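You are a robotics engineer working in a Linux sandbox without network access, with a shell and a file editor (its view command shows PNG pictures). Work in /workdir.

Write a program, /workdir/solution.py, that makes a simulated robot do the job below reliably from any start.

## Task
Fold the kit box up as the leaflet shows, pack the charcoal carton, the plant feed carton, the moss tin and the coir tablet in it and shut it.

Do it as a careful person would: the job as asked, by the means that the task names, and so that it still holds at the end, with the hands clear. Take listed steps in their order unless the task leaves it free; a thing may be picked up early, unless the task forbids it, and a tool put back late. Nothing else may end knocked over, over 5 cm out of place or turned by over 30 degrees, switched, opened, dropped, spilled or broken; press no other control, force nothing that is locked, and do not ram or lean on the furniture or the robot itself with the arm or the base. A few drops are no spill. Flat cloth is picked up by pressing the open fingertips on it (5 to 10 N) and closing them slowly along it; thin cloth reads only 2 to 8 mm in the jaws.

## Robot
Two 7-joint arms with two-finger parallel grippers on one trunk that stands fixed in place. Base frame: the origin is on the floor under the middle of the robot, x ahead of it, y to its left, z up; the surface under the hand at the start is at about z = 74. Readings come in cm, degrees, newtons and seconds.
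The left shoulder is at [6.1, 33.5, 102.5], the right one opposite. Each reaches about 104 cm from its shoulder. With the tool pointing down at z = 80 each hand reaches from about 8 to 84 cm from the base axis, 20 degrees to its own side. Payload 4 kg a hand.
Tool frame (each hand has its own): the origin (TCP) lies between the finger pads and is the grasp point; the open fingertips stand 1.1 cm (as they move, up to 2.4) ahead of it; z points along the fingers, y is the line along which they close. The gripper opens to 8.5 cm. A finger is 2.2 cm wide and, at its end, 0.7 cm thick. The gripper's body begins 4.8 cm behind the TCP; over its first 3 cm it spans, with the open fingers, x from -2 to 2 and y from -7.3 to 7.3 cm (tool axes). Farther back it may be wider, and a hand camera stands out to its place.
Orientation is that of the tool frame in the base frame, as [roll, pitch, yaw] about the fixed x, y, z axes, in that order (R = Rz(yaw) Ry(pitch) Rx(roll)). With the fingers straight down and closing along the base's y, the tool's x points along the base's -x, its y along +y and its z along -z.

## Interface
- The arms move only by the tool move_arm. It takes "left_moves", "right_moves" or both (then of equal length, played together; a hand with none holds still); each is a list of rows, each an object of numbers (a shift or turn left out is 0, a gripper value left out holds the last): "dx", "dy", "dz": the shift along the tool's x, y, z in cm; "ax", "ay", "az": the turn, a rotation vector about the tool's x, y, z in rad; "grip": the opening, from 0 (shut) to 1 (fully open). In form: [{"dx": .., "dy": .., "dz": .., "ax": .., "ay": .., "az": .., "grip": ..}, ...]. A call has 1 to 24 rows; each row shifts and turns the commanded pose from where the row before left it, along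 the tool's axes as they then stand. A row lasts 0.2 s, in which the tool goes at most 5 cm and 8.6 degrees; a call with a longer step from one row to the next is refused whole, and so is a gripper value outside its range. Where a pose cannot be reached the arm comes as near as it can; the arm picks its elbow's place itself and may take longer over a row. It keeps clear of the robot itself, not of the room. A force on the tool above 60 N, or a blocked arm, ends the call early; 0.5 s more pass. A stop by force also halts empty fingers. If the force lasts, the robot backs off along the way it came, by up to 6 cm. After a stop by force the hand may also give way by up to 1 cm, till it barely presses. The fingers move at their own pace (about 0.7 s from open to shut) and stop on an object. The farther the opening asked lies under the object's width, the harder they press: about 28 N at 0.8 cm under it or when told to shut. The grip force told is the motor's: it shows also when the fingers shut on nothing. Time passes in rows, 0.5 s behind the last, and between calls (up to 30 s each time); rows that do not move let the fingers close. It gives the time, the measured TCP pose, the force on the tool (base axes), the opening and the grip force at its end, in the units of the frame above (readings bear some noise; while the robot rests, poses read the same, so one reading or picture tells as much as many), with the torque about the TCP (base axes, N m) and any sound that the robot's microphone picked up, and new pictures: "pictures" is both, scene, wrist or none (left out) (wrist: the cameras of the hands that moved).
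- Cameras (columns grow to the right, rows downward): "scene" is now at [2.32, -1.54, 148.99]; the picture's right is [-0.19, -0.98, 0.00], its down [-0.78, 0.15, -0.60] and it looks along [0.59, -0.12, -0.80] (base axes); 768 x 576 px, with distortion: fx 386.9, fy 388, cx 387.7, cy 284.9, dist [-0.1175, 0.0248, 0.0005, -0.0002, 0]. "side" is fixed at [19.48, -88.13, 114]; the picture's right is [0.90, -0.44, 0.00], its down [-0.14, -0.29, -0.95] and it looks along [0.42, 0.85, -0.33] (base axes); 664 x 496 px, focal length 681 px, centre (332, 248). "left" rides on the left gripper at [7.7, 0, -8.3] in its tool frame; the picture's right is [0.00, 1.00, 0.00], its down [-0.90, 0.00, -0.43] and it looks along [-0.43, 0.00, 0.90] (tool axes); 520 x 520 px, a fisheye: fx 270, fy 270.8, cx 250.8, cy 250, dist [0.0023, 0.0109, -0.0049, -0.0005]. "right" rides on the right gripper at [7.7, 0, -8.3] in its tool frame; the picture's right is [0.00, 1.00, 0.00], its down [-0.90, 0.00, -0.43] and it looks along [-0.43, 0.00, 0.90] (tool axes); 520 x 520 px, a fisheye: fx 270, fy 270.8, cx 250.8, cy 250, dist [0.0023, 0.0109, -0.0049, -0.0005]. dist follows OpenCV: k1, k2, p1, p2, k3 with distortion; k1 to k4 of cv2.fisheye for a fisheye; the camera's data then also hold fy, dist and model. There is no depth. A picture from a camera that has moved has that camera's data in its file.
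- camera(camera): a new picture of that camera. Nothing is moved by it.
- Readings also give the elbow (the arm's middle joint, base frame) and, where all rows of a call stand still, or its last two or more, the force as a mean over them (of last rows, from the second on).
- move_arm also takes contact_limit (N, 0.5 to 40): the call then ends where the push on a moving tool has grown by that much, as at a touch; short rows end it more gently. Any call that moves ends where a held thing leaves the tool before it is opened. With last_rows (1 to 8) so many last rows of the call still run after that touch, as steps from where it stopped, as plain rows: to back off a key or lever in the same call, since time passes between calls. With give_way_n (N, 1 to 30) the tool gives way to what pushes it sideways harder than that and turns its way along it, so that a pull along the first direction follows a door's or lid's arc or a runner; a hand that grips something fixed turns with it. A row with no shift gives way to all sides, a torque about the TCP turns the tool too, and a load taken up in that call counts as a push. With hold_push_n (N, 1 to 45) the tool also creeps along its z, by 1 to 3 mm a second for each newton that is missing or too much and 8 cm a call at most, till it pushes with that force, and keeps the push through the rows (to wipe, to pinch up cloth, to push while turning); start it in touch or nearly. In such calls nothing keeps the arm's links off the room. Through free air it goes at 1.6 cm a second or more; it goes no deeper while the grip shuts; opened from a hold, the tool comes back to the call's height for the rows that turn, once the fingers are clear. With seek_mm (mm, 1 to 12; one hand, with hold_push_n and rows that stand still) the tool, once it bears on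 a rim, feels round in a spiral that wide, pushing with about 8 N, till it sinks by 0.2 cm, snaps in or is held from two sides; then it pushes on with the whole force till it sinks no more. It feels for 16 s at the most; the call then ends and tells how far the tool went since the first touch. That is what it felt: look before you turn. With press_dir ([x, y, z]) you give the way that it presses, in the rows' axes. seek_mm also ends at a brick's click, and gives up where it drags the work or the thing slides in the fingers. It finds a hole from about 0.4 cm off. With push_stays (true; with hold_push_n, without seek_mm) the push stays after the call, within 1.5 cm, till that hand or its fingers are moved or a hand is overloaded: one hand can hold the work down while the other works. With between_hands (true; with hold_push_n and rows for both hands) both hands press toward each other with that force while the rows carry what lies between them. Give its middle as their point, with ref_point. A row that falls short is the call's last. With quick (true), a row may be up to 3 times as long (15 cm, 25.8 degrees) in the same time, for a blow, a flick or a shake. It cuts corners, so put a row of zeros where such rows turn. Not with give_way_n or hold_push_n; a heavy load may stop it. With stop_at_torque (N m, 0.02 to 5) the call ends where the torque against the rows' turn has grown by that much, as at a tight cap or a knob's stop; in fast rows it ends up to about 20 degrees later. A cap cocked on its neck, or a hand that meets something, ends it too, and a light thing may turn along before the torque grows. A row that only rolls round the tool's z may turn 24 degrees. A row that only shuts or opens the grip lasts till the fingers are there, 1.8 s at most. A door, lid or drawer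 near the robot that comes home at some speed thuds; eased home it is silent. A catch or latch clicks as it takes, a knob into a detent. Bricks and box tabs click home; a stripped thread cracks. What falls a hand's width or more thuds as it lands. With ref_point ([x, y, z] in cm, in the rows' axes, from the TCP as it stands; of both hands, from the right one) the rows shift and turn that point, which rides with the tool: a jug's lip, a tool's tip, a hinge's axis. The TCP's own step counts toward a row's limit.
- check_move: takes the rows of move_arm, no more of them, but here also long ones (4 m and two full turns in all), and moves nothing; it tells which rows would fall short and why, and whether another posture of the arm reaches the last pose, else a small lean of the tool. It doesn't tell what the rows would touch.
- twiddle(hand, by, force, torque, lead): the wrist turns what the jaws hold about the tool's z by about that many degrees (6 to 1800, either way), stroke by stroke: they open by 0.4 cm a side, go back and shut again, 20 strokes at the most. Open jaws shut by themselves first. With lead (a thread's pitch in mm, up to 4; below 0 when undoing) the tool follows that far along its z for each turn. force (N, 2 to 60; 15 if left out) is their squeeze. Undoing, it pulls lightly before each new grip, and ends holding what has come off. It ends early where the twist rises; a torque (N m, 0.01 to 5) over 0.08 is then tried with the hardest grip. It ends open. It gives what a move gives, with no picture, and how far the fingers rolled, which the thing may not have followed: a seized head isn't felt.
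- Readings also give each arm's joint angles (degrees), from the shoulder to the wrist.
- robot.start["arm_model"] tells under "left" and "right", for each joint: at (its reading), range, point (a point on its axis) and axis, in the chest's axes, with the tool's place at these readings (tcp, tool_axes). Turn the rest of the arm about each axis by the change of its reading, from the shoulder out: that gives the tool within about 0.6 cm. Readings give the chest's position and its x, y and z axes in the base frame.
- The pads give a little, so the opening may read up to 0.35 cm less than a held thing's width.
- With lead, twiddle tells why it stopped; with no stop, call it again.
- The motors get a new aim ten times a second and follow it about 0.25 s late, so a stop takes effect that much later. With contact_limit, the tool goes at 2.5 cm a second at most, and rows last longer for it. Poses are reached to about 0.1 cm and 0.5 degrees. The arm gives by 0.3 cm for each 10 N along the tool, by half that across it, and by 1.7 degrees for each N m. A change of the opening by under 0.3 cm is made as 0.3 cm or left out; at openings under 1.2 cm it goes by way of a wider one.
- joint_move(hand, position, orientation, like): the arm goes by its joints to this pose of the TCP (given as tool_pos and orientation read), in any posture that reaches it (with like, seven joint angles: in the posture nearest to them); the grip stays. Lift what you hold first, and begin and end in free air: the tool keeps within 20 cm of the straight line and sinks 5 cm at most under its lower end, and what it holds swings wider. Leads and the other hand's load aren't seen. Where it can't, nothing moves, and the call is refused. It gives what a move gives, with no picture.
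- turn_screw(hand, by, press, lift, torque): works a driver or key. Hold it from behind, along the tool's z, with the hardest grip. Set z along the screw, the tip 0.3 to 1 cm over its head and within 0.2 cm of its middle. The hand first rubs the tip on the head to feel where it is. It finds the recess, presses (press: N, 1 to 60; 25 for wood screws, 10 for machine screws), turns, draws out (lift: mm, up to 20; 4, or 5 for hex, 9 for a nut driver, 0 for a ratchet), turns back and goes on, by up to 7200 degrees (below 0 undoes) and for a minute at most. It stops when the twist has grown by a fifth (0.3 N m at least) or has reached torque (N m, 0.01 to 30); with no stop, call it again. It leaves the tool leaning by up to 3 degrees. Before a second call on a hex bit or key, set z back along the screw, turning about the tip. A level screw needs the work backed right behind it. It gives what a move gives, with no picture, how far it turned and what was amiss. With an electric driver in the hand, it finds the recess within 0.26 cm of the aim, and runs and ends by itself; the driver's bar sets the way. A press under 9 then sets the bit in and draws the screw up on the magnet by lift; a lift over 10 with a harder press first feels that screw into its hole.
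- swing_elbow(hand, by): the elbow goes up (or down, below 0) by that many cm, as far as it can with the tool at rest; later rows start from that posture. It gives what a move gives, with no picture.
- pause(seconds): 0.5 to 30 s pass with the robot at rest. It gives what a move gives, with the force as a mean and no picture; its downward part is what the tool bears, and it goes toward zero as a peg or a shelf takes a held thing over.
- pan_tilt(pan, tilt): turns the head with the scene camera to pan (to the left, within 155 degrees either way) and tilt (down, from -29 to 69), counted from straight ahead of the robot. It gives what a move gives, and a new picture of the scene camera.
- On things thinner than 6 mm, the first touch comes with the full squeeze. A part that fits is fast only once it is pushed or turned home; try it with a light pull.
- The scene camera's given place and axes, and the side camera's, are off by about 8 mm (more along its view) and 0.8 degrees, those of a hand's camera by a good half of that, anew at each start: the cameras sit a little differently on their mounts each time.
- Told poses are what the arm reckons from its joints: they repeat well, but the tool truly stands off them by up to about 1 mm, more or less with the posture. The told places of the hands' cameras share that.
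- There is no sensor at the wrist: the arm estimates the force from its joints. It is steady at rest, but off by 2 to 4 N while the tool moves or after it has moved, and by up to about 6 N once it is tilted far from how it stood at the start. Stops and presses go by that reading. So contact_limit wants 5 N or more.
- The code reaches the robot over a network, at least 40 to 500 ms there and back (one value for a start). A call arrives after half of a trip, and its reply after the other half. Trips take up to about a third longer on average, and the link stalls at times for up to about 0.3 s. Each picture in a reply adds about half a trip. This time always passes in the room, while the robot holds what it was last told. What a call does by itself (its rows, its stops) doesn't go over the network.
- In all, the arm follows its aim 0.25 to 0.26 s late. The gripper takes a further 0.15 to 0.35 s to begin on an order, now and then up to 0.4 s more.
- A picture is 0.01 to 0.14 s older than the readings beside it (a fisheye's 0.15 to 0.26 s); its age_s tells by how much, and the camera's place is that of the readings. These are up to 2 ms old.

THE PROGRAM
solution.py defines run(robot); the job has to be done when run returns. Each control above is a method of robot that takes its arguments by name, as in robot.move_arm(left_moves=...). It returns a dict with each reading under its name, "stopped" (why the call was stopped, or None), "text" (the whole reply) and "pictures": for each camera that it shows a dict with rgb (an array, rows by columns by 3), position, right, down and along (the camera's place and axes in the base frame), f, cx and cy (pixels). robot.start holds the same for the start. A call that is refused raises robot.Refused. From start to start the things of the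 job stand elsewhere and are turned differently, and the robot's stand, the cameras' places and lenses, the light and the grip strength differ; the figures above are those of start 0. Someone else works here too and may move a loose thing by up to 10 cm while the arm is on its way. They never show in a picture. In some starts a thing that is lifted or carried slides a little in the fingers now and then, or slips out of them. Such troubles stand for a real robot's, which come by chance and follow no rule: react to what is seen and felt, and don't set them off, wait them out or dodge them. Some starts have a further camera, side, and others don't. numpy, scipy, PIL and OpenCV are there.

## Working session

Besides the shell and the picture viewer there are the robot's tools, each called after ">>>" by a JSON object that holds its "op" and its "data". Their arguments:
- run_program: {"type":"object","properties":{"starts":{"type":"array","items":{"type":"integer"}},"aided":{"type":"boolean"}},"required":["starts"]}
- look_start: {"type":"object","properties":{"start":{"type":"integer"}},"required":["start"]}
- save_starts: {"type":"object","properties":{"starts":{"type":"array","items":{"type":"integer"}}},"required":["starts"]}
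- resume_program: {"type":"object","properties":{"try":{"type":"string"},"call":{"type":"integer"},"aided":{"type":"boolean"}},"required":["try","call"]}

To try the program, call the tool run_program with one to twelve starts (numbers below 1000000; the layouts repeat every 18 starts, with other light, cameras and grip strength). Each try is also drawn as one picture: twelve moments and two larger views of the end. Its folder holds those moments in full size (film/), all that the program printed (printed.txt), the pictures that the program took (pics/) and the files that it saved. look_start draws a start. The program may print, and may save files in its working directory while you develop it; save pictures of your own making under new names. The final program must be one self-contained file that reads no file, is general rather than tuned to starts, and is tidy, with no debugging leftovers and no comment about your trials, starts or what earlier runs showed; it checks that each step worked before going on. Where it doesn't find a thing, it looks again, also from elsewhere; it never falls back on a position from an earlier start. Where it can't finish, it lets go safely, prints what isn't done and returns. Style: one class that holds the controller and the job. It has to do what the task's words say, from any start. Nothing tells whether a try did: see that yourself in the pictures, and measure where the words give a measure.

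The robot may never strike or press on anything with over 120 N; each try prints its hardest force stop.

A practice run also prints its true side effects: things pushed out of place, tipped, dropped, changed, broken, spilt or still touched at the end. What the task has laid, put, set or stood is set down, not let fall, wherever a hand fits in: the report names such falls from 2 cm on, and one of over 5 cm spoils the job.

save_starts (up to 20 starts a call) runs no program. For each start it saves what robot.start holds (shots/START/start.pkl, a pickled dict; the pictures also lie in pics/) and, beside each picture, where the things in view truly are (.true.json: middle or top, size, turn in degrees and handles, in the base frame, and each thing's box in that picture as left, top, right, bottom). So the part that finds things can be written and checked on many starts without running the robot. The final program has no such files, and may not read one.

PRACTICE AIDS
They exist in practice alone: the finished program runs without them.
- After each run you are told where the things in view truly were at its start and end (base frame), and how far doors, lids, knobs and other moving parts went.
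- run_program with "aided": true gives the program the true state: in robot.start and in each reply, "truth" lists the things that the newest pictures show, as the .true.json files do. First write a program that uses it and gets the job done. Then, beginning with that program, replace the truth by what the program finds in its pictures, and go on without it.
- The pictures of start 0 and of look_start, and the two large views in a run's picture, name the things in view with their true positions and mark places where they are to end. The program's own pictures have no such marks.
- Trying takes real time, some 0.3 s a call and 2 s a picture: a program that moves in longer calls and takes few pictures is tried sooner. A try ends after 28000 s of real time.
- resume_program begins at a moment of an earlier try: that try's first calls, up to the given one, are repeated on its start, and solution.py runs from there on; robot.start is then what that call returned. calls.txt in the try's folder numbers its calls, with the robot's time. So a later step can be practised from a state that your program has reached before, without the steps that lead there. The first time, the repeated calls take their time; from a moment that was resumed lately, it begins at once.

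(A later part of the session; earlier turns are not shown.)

```bash
cd /workdir && cat src/g_lid.py && cat src/i_job.py
```

```text
    # ---------------------------------------------------------------- the lid

    @staticmethod
    def on_lid(wall, slope, distance):
        """The point of the lid's middle line that far from the back wall, at angles from the table."""
        return np.array([0, 8.65, BOARD / 2]) + WALL * along(wall) + distance * along(slope)

    def tilted(self, pose, angle):
        """A pose as it is once the tray is tipped forward on its front edge."""
        turn, pivot = rot(self.axes() @ U, angle), self.to_base(-8.78 * V)
        return pivot + turn @ (pose[0] - pivot), turn @ pose[1]

    def on_wall(self, z, width=0.9):
        return self.at(np.array([0, -8.31, z]), frame(U), width)

    def hold_by_wall(self):
        """Holds the tray by its front wall in the right hand."""
        if self.holder != 'right':
            self.make_room(FOR_LID)
            self.withdraw()
            self.fly('right', [self.on_wall(14, 3.5), self.on_wall(6.5, 3.5)], 3.5)
            self.guarded('right', [self.on_wall(1.3, 3.5)])
            self.go('right', [self.on_wall(1.3)] * 2, 0)
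            self.pinch('right', 0.6, 1.3)
            self.holder = 'right'
            self.look()

    def on_wing(self, su, wall, slope, angle, width=0.2, distance=11.7):
        """The pose that has a wing between the fingers, which come from beyond the lid's end."""
        way = su * np.cos(np.radians(angle)) * U + np.sin(np.radians(angle)) * along(slope + 90)
        return self.at(self.on_lid(wall, slope, distance) + 7.68 * su * U + 2.9 * way,
                       frame(way, -along(slope)), width)

    def raise_back(self):
        """Tips the tray to get the fingers round the lid's wing, and creases the back wall upright by it."""
        def lid(wall, tilt=0.0, *grip):
            return self.tilted(self.on_wing(-1, wall, wall, 0, *grip), tilt)

        self.hold_by_wall()
        wall = self.box['back wall']
        tilt = max(0, 22 - wall)
        self.fly('left', [lid(wall, tilt, 5, 22)], 5)
        self.go('right', [self.tilted(self.on_wall(1.3), angle) for angle in np.linspace(0, tilt, 7)])
        self.guarded('left', [lid(wall, tilt, 5)])
        self.go('left', [lid(wall, tilt)] * 2, 0)
        self.pinch('left', 0.15, 0.6)
        angles = np.linspace(tilt, 0, 9)
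        self.move({'left': [lid(wall + tilt - angle, angle) for angle in angles],
                   'right': [self.tilted(self.on_wall(1.3), angle) for angle in angles[:-1]] + [self.on_wall(0.9)]})
        self.go('left', [lid(angle) for angle in np.linspace(wall + tilt, 91, 15)])
        self.wait(3)
        self.go('left', [lid(angle) for angle in np.linspace(91, 33, 11)])
        self.jaws('left', 3)
        self.fly('left', [lid(33, 0, 3, 23)])
        self.expect('back wall', 33, 22)

    def fold_wing(self, name, su):
        """Pinches a wing and turns it up past square."""
        self.hold_by_wall()
        wall, slope = self.box['back wall'], self.box['back wall'] + self.box['lid']
        start = self.box[name]
        self.fly('left', [self.on_wing(su, wall, slope, start, 5, distance) for distance in (24, 17)], 5)
        self.guarded('left', [self.on_wing(su, wall, slope, start, 5)])
        self.go('left', [self.on_wing(su, wall, slope, start)] * 2, 0)
        self.pinch('left', 0.15, 0.6)
        self.go('left', [self.on_wing(su, wall, slope, angle) for angle in np.linspace(start, 100, 14)])
        self.wait(3)
        self.go('left', [self.on_wing(su, wall, slope, angle) for angle in np.linspace(100, 57, 8)])
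        self.jaws('left', 2.5)
        self.fly('left', [self.on_wing(su, wall, slope, 57, 2.5, 24)])
        self.expect(name, 56, 40)

    def crease_wings(self):
        """With the lid held flat on the table, lays the wings over till they stay square."""
        def flat(angle):
            return self.touching(np.array([0, 8.65, 0.3]) + 9.6 * along(angle), rot(U, 33) @ frame(U))

        def pose(r, z):
            return self.beside((7.68 * su, 25), su * U, V, r + 0.7, z, 0, 0)

        if self.holder:
            self.jaws(self.holder, 3)
        self.look()
        self.withdraw()
        self.fly('left', [self.over('left', self.to_base(38 * V), self.box['yaw'] + 90)])
        self.fly('right', [flat(80), flat(55)], 0)
        self.go('right', [flat(angle) for angle in (42, 34, 26, 18, 10, 1)], pace=1.5)
        self.lean_on('right', 30)
        for name, su in (('near wing', -1), ('far wing', 1)):
            if self.box[name] < 86:
                self.fly('left', [pose(4.6, 10), pose(4.6, 6)], 0)
                self.guarded('left', [pose(4.6, 2.6)])
                self.go('left', [pose(2, 3)])
                self.bend(pose, su * U, 3.4, 80, 158, 102)
                self.go('left', [pose(-0.3, 5.5), pose(0, 10)])
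                self.box[name] = 93
        self.stand_by()
        self.go('right', [flat(angle) for angle in (1, 8, 16, 24, 32, 40, 50, 80)], pace=1.5)
        self.settle('right')
        self.look('back wall', 'near wing', 'far wing')
        if min(self.box['near wing'], self.box['far wing']) < 86:
            raise RuntimeError('a wing did not stay square')

    def fold_flap(self):
        """Pinches the flap and turns it past square; it is left open enough to press on the inner wall."""
        def flap(angle, sink=0.0, width=0.2, distance=1.6):
            way = along(slope - 10 * sink + angle)
            return self.at(self.on_lid(wall - 5 * sink, slope - 10 * sink, LID) + distance * way,
                           frame(U, -way), width)

        self.look('back wall')
        wall, slope = self.box['back wall'], self.box['back wall'] + self.box['lid']
        start = self.box['flap']
        self.fly('right', [self.over('right', self.to_base(-25 * V), 0)])
        self.fly('left', [flap(start, 0, 5, distance) for distance in (10, 5.5)], 5)
        self.guarded('left', [flap(start, 0, 5)])
        self.go('left', [flap(start)] * 2, 0)
        self.pinch('left', 0.15, 0.6)
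        self.go('left', [flap(start + (122 - start) * part, part) for part in np.linspace(0, 1, 17)])
        self.wait(4)
        self.go('left', [flap(71 + 51 * part, part) for part in np.linspace(1, 0, 8)])
        self.jaws('left', 2.5)
        self.fly('left', [flap(71, 0, 2.5, 9)])
        self.expect('flap', 70, 55)

    def shut(self):
        """The left hand brings the lid over from behind while the right holds the tray, then tucks the flap in."""
        def behind(r, z, lean, width, finger):
            return self.beside((0, 8.65), V, U, r, z, lean, width, finger)

        def under_lid(wall, radius):
            r, z = polar(radius, wall) + polar(BOARD / 2 + 0.7 * np.cos(np.radians(wall - 20)), wall - 90)
            return behind(r, z + BOARD / 2, 70, 3.6, -1)

        def cup(slope, distance, back=0.05):
            span = (self.on_lid(90, slope, distance) + BOARD / 2 * along(slope - 90))[1:] - [8.65 + back, 3.7]
            self.opening['left'] = np.linalg.norm(span)
            return behind(back, 3.7, np.degrees(np.arctan2(span[1], -span[0])), self.opening['left'], 1)

        def on_top(v, z, lean):
            return self.touching(np.array([0, v, z]), rot(U, lean) @ frame(U))

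        def tuck(v, z):
            return self.at(np.array([0, v, z]), rot(U, 60) @ frame(U))

        self.make_room(FOR_LID)
        self.look('back wall')
        wall = self.box['back wall']
        self.fly('right', [on_top(-7.8, 14, 55), on_top(-7.8, 7, 55)], 0)
        self.guarded('right', [on_top(-7.8, 5.6, 55)])
        self.lean_on('right', 15)
        self.holder = 'right'
        self.fly('left', [behind(28, 24, 50, 3.6, -1), under_lid(wall - 6, 26)], 3.6)
        self.go('left', [under_lid(*point) for point in ((wall - 6, 22), (wall - 5, 19), (40, 18), (48, 16), (55, 13.5),
                                                         (62, 11), (70, 8.5), (78, 7.5), (86, 7.3), (93, 7.3))])
        for point in ((118, 2.6), (128, 4.5), (138, 6), (148, 7), (160, 7.3, 0.3)):
            self.go('left', [cup(*point)])
        self.holder = None
        self.go('right', [on_top(-8.2, 6.1, 55), tuck(-10.35, 6.4), tuck(-12.85, 6.9)], pace=0.8)
        self.settle('right')
        self.go('right', [tuck(-12.35, 9.4), tuck(-9.65, 9.5), tuck(-8.35, 9), tuck(-7.35, 8.6), tuck(-6.25, 8.3)],
                pace=0.8)
        self.move({'left': [cup(169, 7.3, 0.2)], 'right': [tuck(-7.05, 6.3)]}, pace=0.6)
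        self.move({'left': [cup(175, 7.3, 0.1)], 'right': [tuck(-7.35, 6.3)]}, pace=0.6)
        self.fly('right', [tuck(-10.35, 6.9), on_top(-9, 11, 45), on_top(-5, 9, 30)])
        self.guarded('right', [on_top(-5, 5.25, 30)], limit=14)
        self.wait(5)
        self.go('left', [behind(1.5, 5.5, 30, 8.3, 1), behind(8, 14, 30, 8.3, 1)])
        self.go('right', [on_top(-5, z, 30) for z in (5.4, 6, 6.5, 7)])
        self.box.update({'back wall': 89, 'lid': 91, 'flap': 88, 'near back ear': 90, 'far back ear': 90})
        self.wait(3)
        self.expect('lid', 91, 80)

    # ---------------------------------------------------------------- the job

    def let_go(self):
        """Sets down what is carried, frees both hands and lifts them clear."""
        name, self.carried = self.carried, None
        if name:
            self.things[name].update(zip('xy', self.aim['right'][0]))
            if self.holds():
                self.go('right', [self.shifted('right', (0.5 - self.tip('right')[2]) * UP)], pace=0.5, contact_limit=7)
        hands = sorted(HANDS, key=lambda hand: (hand == self.holder, -self.tip(hand)[2]))
        self.holder = None
        for hand in hands:
            self.settle(hand)
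            if self.tip(hand)[2] > 18:
                self.fly(hand, [self.within_reach(hand, *self.shifted(hand, 8 * np.sign(SHOULDER[hand][1]) * V))])
                continue
            if self.opening[hand] > 0 or self.width(hand) > 0.15:
                self.jaws(hand, min(8.5, self.width(hand) + 1.5))
            self.fly(hand, [self.shifted(hand, -7 * self.aim[hand][1][:, 2])])
        self.withdraw()

    def attempt(self, label, step, unsure):
        """Runs a step till it has worked; before another go it looks at the creases it may have changed."""
        for i in range(6):
            try:
                if i:
                    self.let_go()
                    if unsure is not None:
                        self.look(*unsure)
                step()
                return True
            except (RuntimeError, self.robot.Refused) as error:
                print(f'{label}: {error}')
        return False

    def steps_of_job(self):
        """The steps in the leaflet's order: (what for, how, the creases it changes)."""
        sides = (('near', -1), ('far', 1))
        steps = [('find the box', self.survey, None)]
        steps += [(f'fold the {side} side', partial(self.fold_side, f'{side} side', su), [f'{side} side'])
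                  for side, su in sides]
        steps += [(f'fold the {side} {end} ear', partial(self.fold_ear, f'{side} {end} ear', su, sv),
                   [f'{side} {end} ear']) for end, sv in (('front', -1), ('back', 1)) for side, su in sides]
        steps += [('start the front wall', self.tip_forward, ['front wall']),
                  ('raise the front wall', self.raise_front, ['front wall']),
                  ('roll the inner wall', self.roll_inner_wall, ['front wall', 'wall top', 'inner wall']),
                  ('raise the back wall', self.raise_back, ['back wall'])]
        steps += [(f'fold the {side} wing', partial(self.fold_wing, f'{side} wing', su),
                   ['back wall', f'{side} wing']) for side, su in sides]
        steps += [('crease the wings', self.crease_wings, ['back wall', 'near wing', 'far wing']),
                  ('fold the flap', self.fold_flap, ['back wall', 'flap'])]
        steps += [(f'{verb} the {name}', partial(self.pack, name), []) for verb in ('pack', 'check') for name in THINGS]
        return steps + [('shut the box', self.shut, ['back wall', 'lid', 'flap'])]

    def run(self):
        steps = self.steps_of_job()
        while steps and self.attempt(*steps[0]):
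            steps.pop(0)
        if steps:
            print('Not done:', '; '.join(step[0] for step in steps))
            self.attempt('let go', self.let_go, None)
        else:
            print('The box is folded, packed and shut.')


def run(robot):
    KitPacker(robot).run()
```

```bash
cd /workdir && cat src/a_head.py && cat src/b_motion.py
```

```text
"""Folds the kit box as its leaflet shows, packs the four things in it and shuts it.

Lengths are in cm, angles in degrees, forces in N. The box frame has its origin on the table
under the middle of the box's floor, u across the box, v toward the lid and z up.
"""
import re
from functools import partial
from itertools import product

import cv2
import numpy as np
from scipy import ndimage
from scipy.spatial.transform import Rotation

HANDS = ('left', 'right')
U, V, UP = np.eye(3)
SHOULDER = {'left': np.array([6.1, 33.5, 102.5]), 'right': np.array([6.1, -33.5, 102.5])}
ROLL_MIDDLE = {'left': -25.0, 'right': 30.0}
WRIST_BEHIND_TCP = 31.0
REACH = 72.0
NEAREST = 47.5
MOUNT_SPREAD = {'left': 0.5, 'right': 0.5, 'scene': 0.8}
CARD_TINT = 0.31
TABLE_HEIGHT = 74.0
BOARD = 0.27
WALL = 5.12
LID = 16.27
HEADROOM = 4.3
THINGS = {'charcoal carton': (6.0, 4.0, 2.0), 'plant feed carton': (6.6, 3.0, 2.0),
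          'moss tin': (4.9, 4.9, 2.0), 'coir tablet': (4.4, 4.4, 1.9)}
SLOTS = {'charcoal carton': (-3.4, -3.0), 'plant feed carton': (3.9, 3.2),
         'moss tin': (-2.95, 4.0), 'coir tablet': (3.2, -3.6)}

# What a part of the job needs round the box: wrists within reach (u, v, z), table under the box
# up to so far toward the robot, and rectangles with nothing in them (u from, to, v from, to).
FOR_SIDES = {'wrists': [('left', (14.7, 4, 33)), ('right', (0, -21, 30))], 'table': 15.8,
             'clear': [(-14, 14, -15, 35), (-9, 9, -20.5, 0), (-16, 18, -3, 11)]}
FOR_FRONT = {'wrists': [('right', (5.9, -4.7, 36)), ('right', (9, -12.5, 36)), ('left', (9, 12.5, 36))],
             'table': 11.0, 'clear': [(-13, 13, -15, 35), (-9, 9, -20.5, 0), (-4, 2, -24.5, 0)]}
FOR_LID = {'wrists': [('right', (3.9, 3.2, 34)), ('left', (0, 62, 19)), ('left', (10.6, 60, 32))],
           'table': 11.0, 'clear': [(-13, 13, -11, 46)]}


def mirrored(half):
    """Completes an outline that is symmetric about u = 0."""
    return half + [(-u, v) for u, v in reversed(half)]


def flat_blank():
    """The panels as they lie flat: parent, a point on the crease, outward direction, outline."""
    inner = [(3.0, -19.33), (3.0, -19.62), (6.3, -19.62), (6.3, -19.33), (7.65, -19.33), (7.93, -14.45)]
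    panels = {
        'floor': (None, (0, 0), (0, 1), mirrored([(8.14, -8.65), (8.14, 8.65)])),
        'front wall': ('floor', (0, -8.65), (0, -1), mirrored([(8.3, -13.77), (8.3, -8.65)])),
        'wall top': ('front wall', (0, -13.77), (0, -1), mirrored([(7.95, -14.45), (7.95, -13.77)])),
        'inner wall': ('wall top', (0, -14.45), (0, -1), mirrored(inner)),
        'back wall': ('floor', (0, 8.65), (0, 1), mirrored([(8.3, 8.65), (8.3, 13.78)])),
        'lid': ('back wall', (0, 13.78), (0, 1), mirrored([(7.68, 13.78), (7.68, 30.05)])),
        'flap': ('lid', (0, 30.05), (0, 1), mirrored([(7.3, 30.05), (6.1, 34.5)])),
    }
    side = [(8.14, -8.31), (13.3, -8.31), (13.3, 8.31), (8.14, 8.31)]
    ear = [(8.45, 8.31), (13.15, 8.31), (13.15, 12.25), (12.12, 14.3), (8.45, 14.3)]
    wing = [(7.68, 14.35), (9.0, 14.85), (10.3, 16.1), (12.08, 19.1), (12.08, 27.85), (7.68, 29.6)]
    for name, su in (('near', -1), ('far', 1)):
        panels[name + ' side'] = ('floor', (8.14 * su, 0), (su, 0), [(u * su, v) for u, v in side])
        panels[name + ' wing'] = ('lid', (7.68 * su, 0), (su, 0), [(u * su, v) for u, v in wing])
        for end, sv in (('front', -1), ('back', 1)):
            panels[f'{name} {end} ear'] = (name + ' side', (0, 8.31 * sv), (0, sv),
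                                           [(u * su, v * sv) for u, v in ear])
    return panels


def rim(outline, spacing):
    """Points along an outline, with the outward direction at each."""
    corners = np.array([(u, v, 0.0) for u, v in outline])
    following = np.roll(corners, -1, axis=0)
    sense = np.sign(np.cross(corners, following)[:, 2].sum())
    points, outward = [], []
    for a, b in zip(corners, following):
        count = round(np.linalg.norm(b - a) / spacing)
        points += [a + (b - a) * (i + 0.5) / count for i in range(count)]
        outward += [sense * unit(np.cross(b - a, UP))] * count
    return np.array(points), np.array(outward)


def unit(vector):
    return np.asarray(vector, float) / np.linalg.norm(vector)


def rot(axis, degrees):
    return cv2.Rodrigues(unit(axis) * np.radians(degrees))[0]


def polar(radius, degrees):
    return radius * np.array([np.cos(np.radians(degrees)), np.sin(np.radians(degrees))])


def along(degrees):
    """The direction that far up from v."""
    return np.array([0, *polar(1, degrees)])


def frame(x, z=-UP):
    """A tool orientation whose fingers point along z and whose camera stands toward x."""
    z = unit(z)
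    x = unit(x - z * (x @ z))
    return np.column_stack([x, np.cross(z, x), z])


def tip_ahead(width):
    """How far the fingertips stand ahead of the TCP at an opening."""
    return np.sqrt(5.75 ** 2 - (width / 2 - 0.57) ** 2) - 3.3


PANELS = flat_blank()
RIMS = {name: rim(panel[3], 0.7) for name, panel in PANELS.items()}
CREASES = [name for name in PANELS if name != 'floor']
CELL = 0.5
MAP = np.stack(np.meshgrid(np.arange(20, 100, CELL), np.arange(-55, 85, CELL), [0.0], indexing='ij'), -1)[:, :, 0]


class KitPacker:
    """The controller and the job. A step that goes wrong raises RuntimeError."""

    def __init__(self, robot):
        self.robot = robot
        self.reply = robot.start
        self.aim, self.roll, self.opening = {}, {}, {}
        for hand, sense in zip(HANDS, (-1, 1)):
            place, axes = self.measured(hand)
            wrist = self.reply[hand + '_joint angles'][6]
            self.roll[hand] = self.bearing(hand, place, axes) + sense * wrist
            self.opening[hand] = self.width(hand)
            self.settle(hand)
        self.mount = {name: np.zeros(6) for name in MOUNT_SPREAD}
        self.white = {}
        self.table = TABLE_HEIGHT
        self.box = {'x': 0.0, 'y': 0.0, 'yaw': 0.0, **{name: 0.0 for name in CREASES}}
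        self.things = {}
        self.edge = self.top = self.room = None
        self.holder = self.carried = None
        self.clicks = 0

    # ---------------------------------------------------------------- frames and readings

    def axes(self):
        return rot(UP, self.box['yaw'])

    def to_base(self, point):
        return np.array([self.box['x'], self.box['y'], self.table]) + self.axes() @ point

    def to_box(self, point):
        return (point - np.array([self.box['x'], self.box['y'], self.table])) @ self.axes()

    def at(self, point, axes, width=0.0, pad=None):
        """The pose that puts the fingertips at a point of the box frame.

        With pad, a direction, it is the tip of the inner face of the finger on that side.
        """
        offset = np.array([0, 0, tip_ahead(width)])
        if pad is not None:
            offset[1] = np.sign(axes[:, 1] @ pad) * width / 2
        return self.to_base(point - axes @ offset), self.axes() @ axes

    def touching(self, point, axes):
        """The pose that puts the lowest edge of the shut fingers at a point of the box frame."""
        return self.at(point + (1.1 * abs(axes[2, 0]) + 0.7 * abs(axes[2, 1])) * UP, axes)

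    def measured(self, hand):
        axes = Rotation.from_euler('xyz', self.reply[hand + '_orientation'], degrees=True).as_matrix()
        return np.array(self.reply[hand + '_tool_pos']), axes

    def width(self, hand):
        return self.reply[hand + '_grip_width']

    def tip(self, hand):
        """Where the fingertips truly are, in the box frame."""
        place, axes = self.measured(hand)
        return self.to_box(place + axes[:, 2] * tip_ahead(self.width(hand)))

    def lag(self, hand):
        """How far the fingertips stand from where they were sent, along the box's axes."""
        place, axes = self.aim[hand]
        return self.tip(hand) - self.to_box(place + axes[:, 2] * tip_ahead(self.opening[hand]))

    def force(self, hand):
        return np.array(self.reply[hand + '_ft_force']) @ self.axes()

    # ---------------------------------------------------------------- moving

    @staticmethod
    def bearing(hand, place, axes):
        """The direction from the shoulder to the wrist: the middle of the wrist's range of roll."""
        way = place - WRIST_BEHIND_TCP * axes[:, 2] - SHOULDER[hand]
        return np.degrees(np.arctan2(way[1], way[0]))

    @staticmethod
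    def stretch(hand, place, axes):
        return np.linalg.norm(place - WRIST_BEHIND_TCP * axes[:, 2] - SHOULDER[hand])

    @staticmethod
    def lean_and_roll(axes, near):
        """Splits an orientation into a lean from the vertical and a roll within half a turn of near."""
        about = np.cross(-UP, axes[:, 2])
        lean = about * np.arctan2(np.linalg.norm(about), -axes[2, 2]) / (np.linalg.norm(about) + 1e-12)
        x = Rotation.from_rotvec(-lean).apply(axes[:, 0])
        roll = (np.degrees(np.arctan2(x[1], x[0])) - near + 180) % 360 - 180 + near
        return np.array([*np.degrees(lean[:2]), roll])

    @staticmethod
    def orientation(turn):
        lean = Rotation.from_rotvec([turn[0], turn[1], 0], degrees=True).as_matrix()
        return lean @ rot(UP, turn[2]) @ frame(U)

    def settle(self, hand):
        """Takes the measured pose as the commanded one, which removes the servo's error."""
        self.aim[hand] = self.measured(hand)
        self.roll[hand] = self.lean_and_roll(self.aim[hand][1], self.roll[hand])[2]

    def steps(self, ways, pace):
        """Cuts the hands' ways into steps of one row each, in time with one another."""
        now = {hand: np.array([*self.aim[hand][0], *self.lean_and_roll(self.aim[hand][1], self.roll[hand])])
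               for hand in ways}
        steps = []
        for i in range(max(map(len, ways.values()))):
            goal = {}
            for hand, way in ways.items():
                place, axes = way[min(i, len(way) - 1)]
                goal[hand] = np.array([*place, *self.lean_and_roll(axes, ROLL_MIDDLE[hand])])
            count = 1 + int(max(max(np.linalg.norm(goal[hand][:3] - now[hand][:3]) / pace,
                                    np.linalg.norm(goal[hand][3:] - now[hand][3:]) / 8) for hand in ways))
            steps += [{hand: now[hand] + (goal[hand] - now[hand]) * (k + 1) / count for hand in ways}
                      for k in range(count)]
            now = goal
        return steps

    def row(self, hand, step):
        place, axes = self.aim[hand]
        self.aim[hand], self.roll[hand] = (step[:3], self.orientation(step[3:])), step[5]
        shift = (step[:3] - place) @ axes
        turn = Rotation.from_matrix(axes.T @ self.aim[hand][1]).as_rotvec()
        return dict(zip(('dx', 'dy', 'dz', 'ax', 'ay', 'az'), map(float, [*shift, *turn])),
                    grip=float(min(1, self.opening[hand] / 8.5)))

    def move(self, ways, pace=2.0, pictures='none', **options):
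        """Moves hands through their lists of poses at pace cm a row; gives why it stopped, if it did.

        A stop for card that left the fingers is passed over; a lost thing, an overload or a pose
        out of reach ends the step.
        """
        steps, restarts = self.steps(ways, pace), 0
        while steps:
            batch, steps = steps[:24], steps[24:]
            moves = {hand + '_moves': [self.row(hand, step[hand]) for step in batch] for hand in ways}
            self.reply = self.robot.move_arm(**moves, pictures='none' if steps else pictures, **options)
            self.clicks += ''.join(re.findall(r'heard: .*', self.reply['text'])).count('click')
            stop = self.reply['stopped']
            short = 'out of reach' in self.reply['text'] and any(
                np.linalg.norm(self.measured(hand)[0] - self.aim[hand][0]) > 1.5
                or np.trace(self.measured(hand)[1].T @ self.aim[hand][1]) < 2.985 for hand in ways)
            if not stop and not short:
                continue
            for hand in ways:
                self.settle(hand)
            if stop and 'left the tool' in stop and restarts < 4 and not self.carried:
                done = re.search(r'row (\d+)', stop)
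                rest = batch[int(done.group(1)) - 1 if done else -1:] + steps
                steps = self.steps({hand: [(step[hand][:3], self.orientation(step[hand][3:])) for step in rest]
                                    for hand in ways}, pace)
                restarts += 1
            elif stop and 'contact_limit' in options:
                return stop
            else:
                raise RuntimeError(stop or 'a pose is out of reach')
        return None

    def go(self, hand, way, width=None, **options):
        """Moves one hand through poses; the fingers go to width on the way."""
        if width is not None:
            self.opening[hand] = width
        return self.move({hand: way}, **options)

    def fly(self, hand, way, width=None):
        """A quick move through free air that ends with the servo's error taken out."""
        self.go(hand, way, width, pace=4.5)
        self.settle(hand)

    def guarded(self, hand, way, limit=10):
        """A slow move on which nothing should be met."""
        if self.go(hand, way, pace=1.0, contact_limit=limit):
            raise RuntimeError(f'the {hand} hand met something')

    def jaws(self, hand, width):
        """Opens or shuts the fingers where they are and gives the opening they come to."""
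        self.go(hand, [self.aim[hand]] * 4, width)
        return self.width(hand)

    def shifted(self, hand, shift):
        return self.aim[hand][0] + shift, self.aim[hand][1]

    def press(self, hand, way, force, direction, **options):
        """Moves through poses while pushing along a direction of the base frame."""
        self.go(hand, way, hold_push_n=force, press_dir=(unit(direction) @ self.aim[hand][1]).tolist(), **options)

    def lean_on(self, hand, force):
        """Presses down and keeps pressing; the push is slanted so that no side force is left."""
        inward = unit((SHOULDER[hand] - self.aim[hand][0]) * [1, 1, 0])
        self.press(hand, [self.aim[hand]] * 6, force, 0.35 * inward - UP, push_stays=True)
        self.settle(hand)

    def wait(self, seconds):
        self.reply = self.robot.pause(seconds=seconds)

    def within_reach(self, hand, place, axes):
        """The pose, drawn level toward the shoulder as far as the arm needs."""
        inward = unit((SHOULDER[hand] - place) * [1, 1, 0])
        while self.stretch(hand, place, axes) > REACH - 2:
            place = place + inward
        return place, axes

    def over(self, hand, spot, roll, height=22.0):
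        """The pose from which a hand's camera looks down on a spot (x, y)."""
        x = rot(UP, roll) @ U
        return self.within_reach(hand, np.array([spot[0], spot[1], self.table + height]) - 6 * x, frame(x))

    def photograph(self, hands=HANDS):
        """New views from the hands' cameras and the head's, taken at rest."""
        self.move({hand: [self.aim[hand]] for hand in hands}, pictures='both')
        return [self.view(name, picture) for name, picture in self.reply['pictures'].items()
                if name in self.mount]
```

```bash
cd /workdir && ./lg 036_start69 'shut the' 60 220
```

```text
===== shut the box call 364 t=876
      PLAN [48.1 15.  -0.6] -> [48.1 15.  -0.6] [] short [-0.6 -0.6] edge 31.25
#365 879s withdraw L[-6.07,15.94,20.79] w0.0 e0.09 j6=62 Fl[1,2,-1] R[-5.97,-14.02,20.85] w0.0 e0.05 j6=68 Fr[1,2,-2]
      true (48.10,15.10,0.0) BW=31 FW=94 FLAP=70 FW=90 IW=86 NBE=84 NFE=90 NW=94 WT=93
#366 880s look L[-6.05,15.99,20.82] w0.0 e0.06 j6=62 Fl[1,2,-1] R[-5.98,-13.99,20.82] w0.0 e0.04 j6=69 Fr[1,2,-2]
      true (48.10,15.10,0.0) BW=31 FW=94 FLAP=70 FW=90 IW=86 NBE=84 NFE=90 NW=94 WT=93
      SEEN 0.97 (48.13,14.98,-0.6) BW=29 FBE=89 FFE=90 FS=90 FW=95 FLAP=69 FW=90 IW=90 NBE=84 NFE=90 NS=90 NW=95 WT=90 err [(0.0), (-0.1), (-0.6)] {'BW': -1} 0.1s
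#367 883s shut Fl[0,2,0] R[-0.09,-7.73,7.57] w0.0 e0.10 j6=12 Fr[1,-1,-3]
      true (48.10,15.10,0.0) FFE=90 FS=90 FLAP=70 FW=90 IW=86 NFE=90 NS=90 NW=94 WT=93
#368 885s shut Fl[0,2,0] R[0.07,-7.78,6.09] w0.0 e0.10 j6=9 Fr[1,-1,-2]
      true (48.10,15.10,0.0) FFE=90 FS=90 FLAP=70 FW=90 IW=86 NFE=90 NS=90 NW=94 WT=93
#369 887s lean_on Fl[0,2,0] R[0.04,-7.95,5.64] w0.0 e0.59 j6=8 Fr[5,2,14]
      true (48.10,15.10,0.0) FFE=90 FS=90 FLAP=70 FW=89 IW=86 NFE=90 NS=90 NW=94 WT=93
#370 890s shut L[0.04,33.44,8.03] w3.6 e0.03 j6=96 Fl[0,1,0] Fr[4,1,13]
      true (48.10,15.10,-1.0) FFE=90 FS=90 FW=94 FLAP=70 FW=89 IW=86 NFE=90 NS=90 WT=93
#371 895s shut L[-0.06,9.3,5.64] w3.6 e0.14 j6=55 Fl[0,3,0] Fr[3,0,15]
      true (48.10,15.10,-1.0) BW=90 FBE=90 FFE=90 FW=90 IW=86 LID=5 NBE=90 NFE=90 NW=94 WT=93
#372 896s shut L[-0.03,8.47,5.65] w4.1 e0.35 j6=56 Fl[-1,7,1] Fr[3,-2,15]
      true (48.10,15.00,-1.0) tilt1 BW=91 FBE=90 FFE=90 FW=90 IW=86 LID=18 NBE=90 NFE=90 NW=94 WT=93
#373 898s shut L[0.02,7.56,6.23] w6.0 e0.20 j6=47 Fl[1,4,-1] Fr[3,-2,15]
      true (48.10,15.00,-1.0) tilt2 BW=90 FBE=90 FFE=90 FW=94 FW=90 IW=86 LID=26 NBE=90 NFE=90 WT=93
#374 900s shut L[-0.02,6.75,6.51] w7.5 e0.21 j6=40 Fl[1,5,-1] Fr[3,-1,14]
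      true (48.10,15.00,-1.0) tilt2 BW=90 FBE=90 FFE=90 FW=94 FW=90 IW=86 LID=29 NBE=90 NFE=90 WT=93
#375 902s shut L[-0.04,5.94,6.38] w8.1 e0.17 j6=36 Fl[-1,5,-1] Fr[3,-1,16]
      true (48.10,15.00,-1.0) BW=90 FBE=90 FFE=90 FLAP=70 FW=90 IW=86 LID=49 NBE=90 NFE=90 WT=93
#376 903s shut L[-0.05,5.43,5.63] w8.1 e0.13 j6=32 Fl[-1,3,1] Fr[5,0,14]
      true (48.00,15.00,-1.0) BW=90 FBE=90 FFE=90 FLAP=70 FW=90 IW=86 LID=67 NBE=90 NFE=90 WT=93
#377 906s shut Fl[0,1,0] R[-0.31,-13.11,5.89] w0.0 e1.04 j6=14 Fr[0,1,-5]
      true (47.90,11.30,-2.0) BW=88 FBE=89 FFE=90 FLAP=69 FW=90 IW=86 LID=57 NBE=89 NFE=90 WT=93
#378 910s shut Fl[0,4,4] R[-0.07,-6.19,8.31] w0.0 e0.10 j6=8 Fr[2,-3,-3]
      true (47.90,11.30,-2.0) BW=88 FBE=90 FFE=90 FW=94 FLAP=113 FW=90 IW=86 LID=53 NBE=90 WT=93
#379 911s shut L[0.05,5.27,5.81] w8.2 e0.50 j6=32 Fl[-3,3,13] R[-0.09,-7.04,6.3] w0.0 e0.10 j6=7 Fr[1,-3,-5]
      true (48.00,11.30,-2.0) BW=90 FBE=90 FFE=90 FLAP=113 FW=90 IW=86 LID=60 NBE=90 NFE=90 WT=93
#380 913s shut L[0.08,5.08,5.11] w8.0 e0.17 j6=32 Fl[3,1,5] R[-0.04,-7.3,6.42] w0.0 e0.13 j6=8 Fr[2,0,-4]
      true (48.00,11.30,-2.0) BW=84 FBE=89 FFE=90 FLAP=102 FW=90 IW=86 LID=66 NBE=89 NFE=90 WT=93
#381 915s shut Fl[-3,18,15] R[0.33,-5.83,9.38] w0.0 e0.92 j6=30 Fr[0,-14,-1]
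      true (48.20,11.20,-1.0) BW=76 FBE=89 FW=94 FLAP=128 FW=90 IW=86 LID=57 NBE=89 NW=94 WT=93
#382 916s shut Fl[1,2,2] R[0.55,-5.86,9.38] w0.0 e3.88 j6=29 Fr[2,-1,0] STOP stopped in row 2 (right hand): the force on the tool changed by as much as was asked; the commanded pose now lies on the row's line,as far alon
      true (48.20,11.20,-1.0) BW=76 FBE=89 FW=94 FLAP=122 FW=90 IW=86 LID=57 NBE=89 NW=94 WT=93
!!!!! shut the box RuntimeError('the right hand met something') 
#383 918s let_go Fl[-1,3,3] R[0.34,-9.37,15.19] w0.0 e0.26 j6=37 Fr[1,0,-3]
      true (48.20,11.10,-1.0) BW=85 FBE=89 FS=90 FW=94 FLAP=56 LID=44 NBE=89 NS=90 NW=94 WT=93
#384 920s let_go L[0.28,6.22,5.83] w8.6 e0.15 j6=32 Fl[-1,5,4] Fr[1,-1,-3]
      true (48.20,10.20,-1.0) BW=90 FBE=90 FS=90 FW=94 FLAP=70 LID=34 NBE=90 NS=90 NW=94 WT=93
#385 922s let_go L[0.21,8.32,12.29] w8.5 e0.14 j6=43 Fl[0,2,-2] Fr[2,1,-2]
      true (48.10,9.20,-1.0) BW=63 FBE=88 FW=94 FLAP=70 FW=90 IW=86 LID=38 NBE=88 NW=94 WT=93
#386 923s withdraw L[0.18,8.33,19.06] w8.5 e0.06 j6=55 Fl[0,1,0] R[0.37,-9.37,17.92] w0.0 e0.08 j6=41 Fr[1,-1,-3]
      true (48.10,9.20,-1.0) BW=58 FFE=90 FW=94 FLAP=70 FW=90 IW=86 LID=39 NFE=90 NW=94 WT=93
#387 926s withdraw L[-5.99,16.04,20.66] w0.0 e0.05 j6=60 Fl[1,3,-2] R[-6.0,-14.02,20.67] w0.0 e0.05 j6=69 Fr[0,0,-1]
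      true (48.10,9.20,-1.0) FFE=90 FW=94 FLAP=70 FW=90 IW=86 LID=34 NFE=90 NS=90 NW=94 WT=93
#388 927s withdraw L[-5.98,15.95,20.65] w0.0 e0.06 j6=60 Fl[1,1,-1] R[-6.0,-13.89,20.68] w0.0 e0.11 j6=68 Fr[1,0,-1]
      true (48.10,9.20,-1.0) FFE=90 FW=94 FLAP=70 FW=90 IW=86 LID=34 NFE=90 NS=90 NW=94 WT=93
#389 928s look L[-5.98,15.95,20.64] w0.0 e0.01 j6=60 Fl[1,1,-1] R[-6.0,-13.91,20.67] w0.0 e0.02 j6=68 Fr[1,0,-1]
      true (48.10,9.20,-1.0) FFE=90 FW=94 FLAP=70 FW=90 IW=86 LID=34 NFE=90 NS=90 NW=94 WT=93
      SEEN 0.47 (48.13,13.17,-0.9) BW=90 FBE=89 FFE=90 FS=90 FW=95 FLAP=89 FW=90 IW=90 LID=-11 NBE=84 NFE=90 NS=90 NW=95 WT=90 err [(0.0), (4.0), (0.1)] {'LID': -44, 'FLAP': 19} 0.3s
      SEEN 0.97 (48.09,9.15,-0.7) BW=44 FBE=89 FFE=90 FS=90 FW=95 FLAP=75 FW=90 IW=90 LID=35 NBE=84 NFE=90 NS=90 NW=95 WT=90 err [(-0.0), (-0.0), (0.3)] {'LID': 2, 'FLAP': 5} 0.3s
      PLAN [48.1  9.2 -0.7] -> [48.1  9.2 -0.7] ['plant feed carton', 'moss tin'] short [-0.6 -0.6] edge 31.25
#390 931s withdraw L[-6.05,21.8,24.16] w0.0 e0.05 j6=67 Fl[1,1,0] R[-6.01,-8.09,24.18] w0.0 e0.02 j6=74 Fr[1,0,0]
      true (48.10,9.20,-1.0) FFE=90 FW=94 FLAP=70 FW=90 IW=86 LID=34 NFE=90 NS=90 NW=94 WT=93
#391 932s withdraw L[-6.04,16.0,27.17] w0.0 e0.04 j6=73 Fl[0,2,-2] R[-6.02,-14.02,27.17] w0.0 e0.04 j6=76 Fr[0,1,-1]
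```

```bash
cd /workdir && ./lg 036_start58 'shut the' 42 220
```

```text
===== shut the box call 373 t=851
      PLAN [57.3  8.9  3.6] -> [57.3  8.9  3.6] [] short [-0.3 -0.3] edge 41.25
#374 854s withdraw L[-5.99,15.99,21.46] w0.0 e0.04 j6=68 Fl[-1,-1,0] R[-6.05,-13.97,21.48] w0.0 e0.08 j6=75 Fr[-1,-1,-1]
      true (57.30,9.00,3.0) BW=33 FW=94 FLAP=70 FW=89 IW=89 NBE=86 NFE=90 NW=92 WT=91
#375 855s look L[-6.0,15.97,21.46] w0.0 e0.01 j6=68 Fl[-1,-2,0] R[-6.03,-13.96,21.45] w0.0 e0.04 j6=76 Fr[-1,-1,-1]
      true (57.30,9.00,3.0) BW=33 FW=94 FLAP=70 FW=89 IW=89 NBE=86 NFE=90 NW=92 WT=91
      SEEN 0.96 (57.31,8.90,3.3) BW=31 FBE=89 FFE=90 FS=90 FW=96 FLAP=70 FW=90 IW=90 NBE=84 NFE=90 NS=90 NW=94 WT=90 err [(0.0), (-0.1), (0.3)] {'BW': -1} 0.1s
#376 859s shut Fl[-1,-3,0] R[0.03,-7.74,7.54] w0.0 e0.08 j6=35 Fr[1,-4,-4]
      true (57.30,9.00,3.0) FFE=90 FS=90 FLAP=70 FW=89 IW=89 NFE=90 NS=90 NW=92 WT=91
#377 860s shut Fl[-1,-3,0] R[0.01,-7.86,6.14] w0.0 e0.07 j6=34 Fr[4,-2,-5]
      true (57.30,9.00,3.0) FFE=90 FS=90 FLAP=70 FW=89 IW=89 NFE=90 NS=90 NW=92 WT=91
#378 862s lean_on Fl[-1,-3,0] R[-0.17,-7.87,5.56] w0.0 e0.68 j6=33 Fr[5,1,13]
      true (57.30,9.00,3.0) FFE=90 FS=90 FLAP=70 FW=89 IW=89 NFE=90 NS=90 NW=92 WT=91
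#379 865s shut L[0.04,33.04,8.81] w3.6 e0.09 j6=87 Fl[-2,-4,0] Fr[5,1,14]
      true (57.30,9.00,3.0) FFE=90 FS=90 FW=94 FLAP=70 FW=89 IW=89 NFE=90 NS=90 WT=91
#380 870s shut L[0.02,9.34,5.8] w3.6 e0.13 j6=51 Fl[0,0,-2] Fr[4,-1,15]
      true (57.30,9.00,3.0) BW=90 FBE=90 FFE=90 FW=94 FW=89 IW=88 LID=5 NBE=90 NFE=90 WT=91
#381 871s shut L[0.05,8.4,5.71] w4.1 e0.28 j6=52 Fl[-1,1,-1] Fr[3,-3,15]
      true (57.30,9.00,3.0) tilt2 BW=90 FBE=90 FFE=90 FW=94 FW=90 IW=88 LID=21 NBE=90 NFE=90 WT=91
#382 872s shut L[0.07,7.67,6.3] w6.0 e0.31 j6=44 Fl[1,0,-2] Fr[2,-4,15]
      true (57.30,8.90,3.0) tilt3 BW=90 FBE=90 FFE=90 FW=94 FW=90 IW=88 LID=31 NBE=90 NFE=90 WT=91
#383 873s shut L[0.05,6.73,6.55] w7.5 e0.18 j6=40 Fl[-2,-3,-1] Fr[2,-4,16]
      true (57.30,8.90,3.0) tilt3 BW=90 FBE=90 FFE=90 FW=94 FW=90 IW=88 LID=32 NBE=90 NFE=90 WT=91
#384 875s shut L[-0.0,5.98,6.39] w8.2 e0.19 j6=38 Fl[-1,-3,0] Fr[3,-3,16]
      true (57.30,8.90,3.0) tilt1 BW=90 FBE=90 FFE=90 FLAP=70 FW=90 IW=88 LID=48 NBE=90 NFE=90 WT=91
#385 876s shut L[-0.02,5.49,5.76] w8.2 e0.11 j6=37 Fl[-1,-2,-1] Fr[3,-1,15]
      true (57.30,8.90,3.0) BW=90 FBE=90 FFE=90 FLAP=70 FW=90 IW=88 LID=64 NBE=90 NFE=90 WT=91
#386 878s shut Fl[0,-4,-1] R[-0.48,-13.05,5.62] w0.0 e1.35 j6=38 Fr[1,-2,-4]
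      true (57.50,4.40,2.0) BW=86 FBE=89 FFE=90 FLAP=69 FW=89 IW=88 LID=53 NBE=89 NFE=90 WT=91
#387 882s shut Fl[-2,-2,2] R[0.0,-6.3,8.35] w0.0 e0.07 j6=34 Fr[2,-5,-3]
      true (57.50,4.40,2.0) BW=86 FBE=89 FW=94 FLAP=112 FW=89 IW=88 LID=49 NBE=89 NW=92 WT=91
#388 884s shut L[0.1,5.32,5.71] w8.2 e0.42 j6=39 Fl[-4,0,7] R[0.08,-7.11,6.34] w0.0 e0.11 j6=34 Fr[2,-5,-4]
      true (57.50,4.40,2.0) BW=89 FBE=90 FFE=90 FLAP=119 FW=89 IW=88 LID=56 NBE=90 NFE=90 WT=91
#389 885s shut L[0.24,5.08,5.41] w8.0 e0.52 j6=40 Fl[-1,-2,6] R[-0.03,-7.38,6.33] w0.0 e0.05 j6=34 Fr[3,-5,-4]
      true (57.50,4.40,2.0) BW=84 FBE=89 FFE=90 FLAP=112 FW=89 IW=88 LID=65 NBE=89 NFE=90 WT=91
#390 888s shut Fl[-4,11,10] R[0.43,-5.83,9.64] w0.0 e0.98 j6=43 Fr[2,-13,0]
      true (57.70,4.30,2.0) BW=74 FBE=89 FW=94 FLAP=131 FW=89 IW=88 LID=57 NBE=89 NW=92 WT=91
#391 889s shut Fl[-2,1,3] R[0.55,-5.93,9.6] w0.0 e4.12 j6=42 Fr[0,-4,-2] STOP stopped in row 2 (right hand): the force on the tool changed by as much as was asked; the commanded pose now lies on the row's line,as far alo
      true (57.70,4.30,3.0) BW=74 FBE=89 FW=94 FLAP=124 FW=89 IW=88 LID=55 NBE=89 NW=92 WT=91
!!!!! shut the box RuntimeError('the right hand met something') 
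#392 890s let_go Fl[-1,0,4] R[0.34,-9.47,15.54] w0.0 e0.15 j6=50 Fr[1,-2,-2]
      true (57.80,4.20,3.0) BW=83 FBE=89 FS=90 FW=94 FLAP=64 LID=43 NBE=89 NS=90 NW=92 WT=91
```

```bash
cd /workdir && for s in $(ls -d runs/036_*); do echo $s; awk '/===== shut/{f=1} f' $s/log.txt | grep -A1 -E 'lean_on|^#[0-9]+ [0-9]+s shut' | grep -E '^#' | sed -n '3p;11p;12p' | cut -c1-160; done
```

```text
runs/036_start50
#363 776s lean_on:308<shut:1286 Fl[1,2,1] R[-0.12,-7.87,5.58] w0.0 e0.62 j6=29 Fr[5,4,14]
#371 793s shut:1294<run:1528 Fl[2,2,2] R[-0.36,-13.06,5.93] w0.0 e1.02 j6=36 Fr[1,1,-1]
#372 796s shut:1296<run:1528 Fl[2,3,4] R[0.13,-6.39,8.38] w0.0 e0.21 j6=32 Fr[1,-3,-2]
runs/036_start55
#364 729s lean_on:308<shut:1286 Fl[0,1,0] R[-0.12,-7.96,5.61] w0.0 e0.63 j6=12 Fr[1,0,15]
#372 745s shut:1294<run:1528 Fl[-2,-2,2] R[-0.3,-13.17,5.93] w0.0 e1.02 j6=17 Fr[-1,-1,-1]
#373 748s shut:1296<run:1528 Fl[-2,-1,3] R[0.04,-6.26,8.34] w0.0 e0.06 j6=13 Fr[0,-5,-3]
runs/036_start57
#413 878s lean_on:308<shut:1286 Fl[-2,-2,0] R[-0.1,-7.9,5.75] w0.0 e0.48 j6=36 Fr[3,-1,16]
#421 894s shut:1294<run:1528 Fl[-1,-1,1] R[-0.32,-13.0,6.08] w0.0 e0.86 j6=42 Fr[1,-2,-1]
#422 898s shut:1296<run:1528 Fl[-1,1,1] R[0.07,-6.38,8.26] w0.0 e0.14 j6=38 Fr[3,-6,0]
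runs/036_start58
#378 862s lean_on:308<shut:1286 Fl[-1,-3,0] R[-0.17,-7.87,5.56] w0.0 e0.68 j6=33 Fr[5,1,13]
#386 878s shut:1294<run:1528 Fl[0,-4,-1] R[-0.48,-13.05,5.62] w0.0 e1.35 j6=38 Fr[1,-2,-4]
#387 882s shut:1296<run:1528 Fl[-2,-2,2] R[0.0,-6.3,8.35] w0.0 e0.07 j6=34 Fr[2,-5,-3]
runs/036_start59
#369 813s lean_on:308<shut:1286 Fl[-2,-1,1] R[-0.15,-7.83,5.66] w0.0 e0.55 j6=25 Fr[4,3,13]
#377 830s shut:1294<run:1528 Fl[-1,1,1] R[-0.25,-13.05,6.02] w0.0 e0.92 j6=31 Fr[2,1,0]
#378 834s shut:1296<run:1528 Fl[-1,2,2] R[0.0,-6.36,8.29] w0.0 e0.11 j6=27 Fr[2,-4,0]
runs/036_start64
#409 825s lean_on:308<shut:1286 Fl[0,1,-1] R[-0.1,-7.89,5.64] w0.0 e0.58 j6=44 Fr[1,0,15]
#417 841s shut:1294<run:1528 Fl[0,0,-1] R[-0.36,-13.06,5.82] w0.0 e1.12 j6=51 Fr[-2,-1,-1]
#418 844s shut:1296<run:1528 Fl[1,0,0] R[0.03,-6.25,8.35] w0.0 e0.06 j6=46 Fr[-2,-4,1]
runs/036_start66
#371 784s lean_on:308<shut:1286 Fl[-2,2,1] R[-0.13,-7.89,5.67] w0.0 e0.55 j6=35 Fr[3,2,13]
#379 799s shut:1294<run:1528 Fl[0,2,2] R[-0.29,-13.01,6.16] w0.0 e0.78 j6=41 Fr[2,1,1]
#380 803s shut:1296<run:1528 Fl[0,3,3] R[0.05,-6.37,8.31] w0.0 e0.13 j6=36 Fr[2,-6,3]
runs/036_start67
#410 829s lean_on:308<shut:1286 Fl[1,1,2] R[-0.19,-7.86,5.53] w0.0 e0.71 j6=26 Fr[3,5,14]
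#418 844s shut:1294<run:1528 Fl[0,1,2] R[-0.21,-13.11,5.91] w0.0 e1.01 j6=32 Fr[-2,4,-3]
#419 848s shut:1296<run:1528 Fl[-1,3,3] R[0.08,-6.36,8.39] w0.0 e0.16 j6=27 Fr[0,-3,-4]
runs/036_start69
#369 887s lean_on:308<shut:1286 Fl[0,2,0] R[0.04,-7.95,5.64] w0.0 e0.59 j6=8 Fr[5,2,14]
#377 906s shut:1294<run:1528 Fl[0,1,0] R[-0.31,-13.11,5.89] w0.0 e1.04 j6=14 Fr[0,1,-5]
#378 910s shut:1296<run:1528 Fl[0,4,4] R[-0.07,-6.19,8.31] w0.0 e0.10 j6=8 Fr[2,-3,-3]
runs/036_start71
#365 896s lean_on:308<shut:1286 Fl[1,1,-3] R[-0.05,-7.91,5.65] w0.0 e0.56 j6=16 Fr[5,2,14]
#373 915s shut:1294<run:1528 Fl[1,2,0] R[-0.22,-13.04,6.12] w0.0 e0.80 j6=22 Fr[0,-1,1]
#374 919s shut:1296<run:1528 Fl[0,3,1] R[0.02,-6.33,8.35] w0.0 e0.10 j6=17 Fr[0,-5,2]
runs/036_start72
#361 764s lean_on:308<shut:1286 Fl[0,-1,1] R[-0.15,-7.87,5.61] w0.0 e0.62 j6=52 Fr[5,1,13]
#369 781s shut:1294<run:1528 Fl[-2,0,1] R[-0.35,-13.03,6.06] w0.0 e0.90 j6=59 Fr[1,0,-1]
#370 785s shut:1296<run:1528 Fl[-2,1,2] R[-0.05,-6.3,8.27] w0.0 e0.08 j6=54 Fr[2,-2,0]
runs/036_start79
#422 849s lean_on:308<shut:1286 Fl[0,-1,0] R[-0.14,-7.91,5.64] w0.0 e0.60 j6=13 Fr[4,3,14]
#430 865s shut:1294<run:1528 Fl[-1,0,4] R[-0.3,-13.1,5.92] w0.0 e1.01 j6=19 Fr[1,1,0]
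#431 869s shut:1296<run:1528 Fl[-1,2,4] R[0.08,-6.37,8.38] w0.0 e0.16 j6=14 Fr[0,-6,-1]
```

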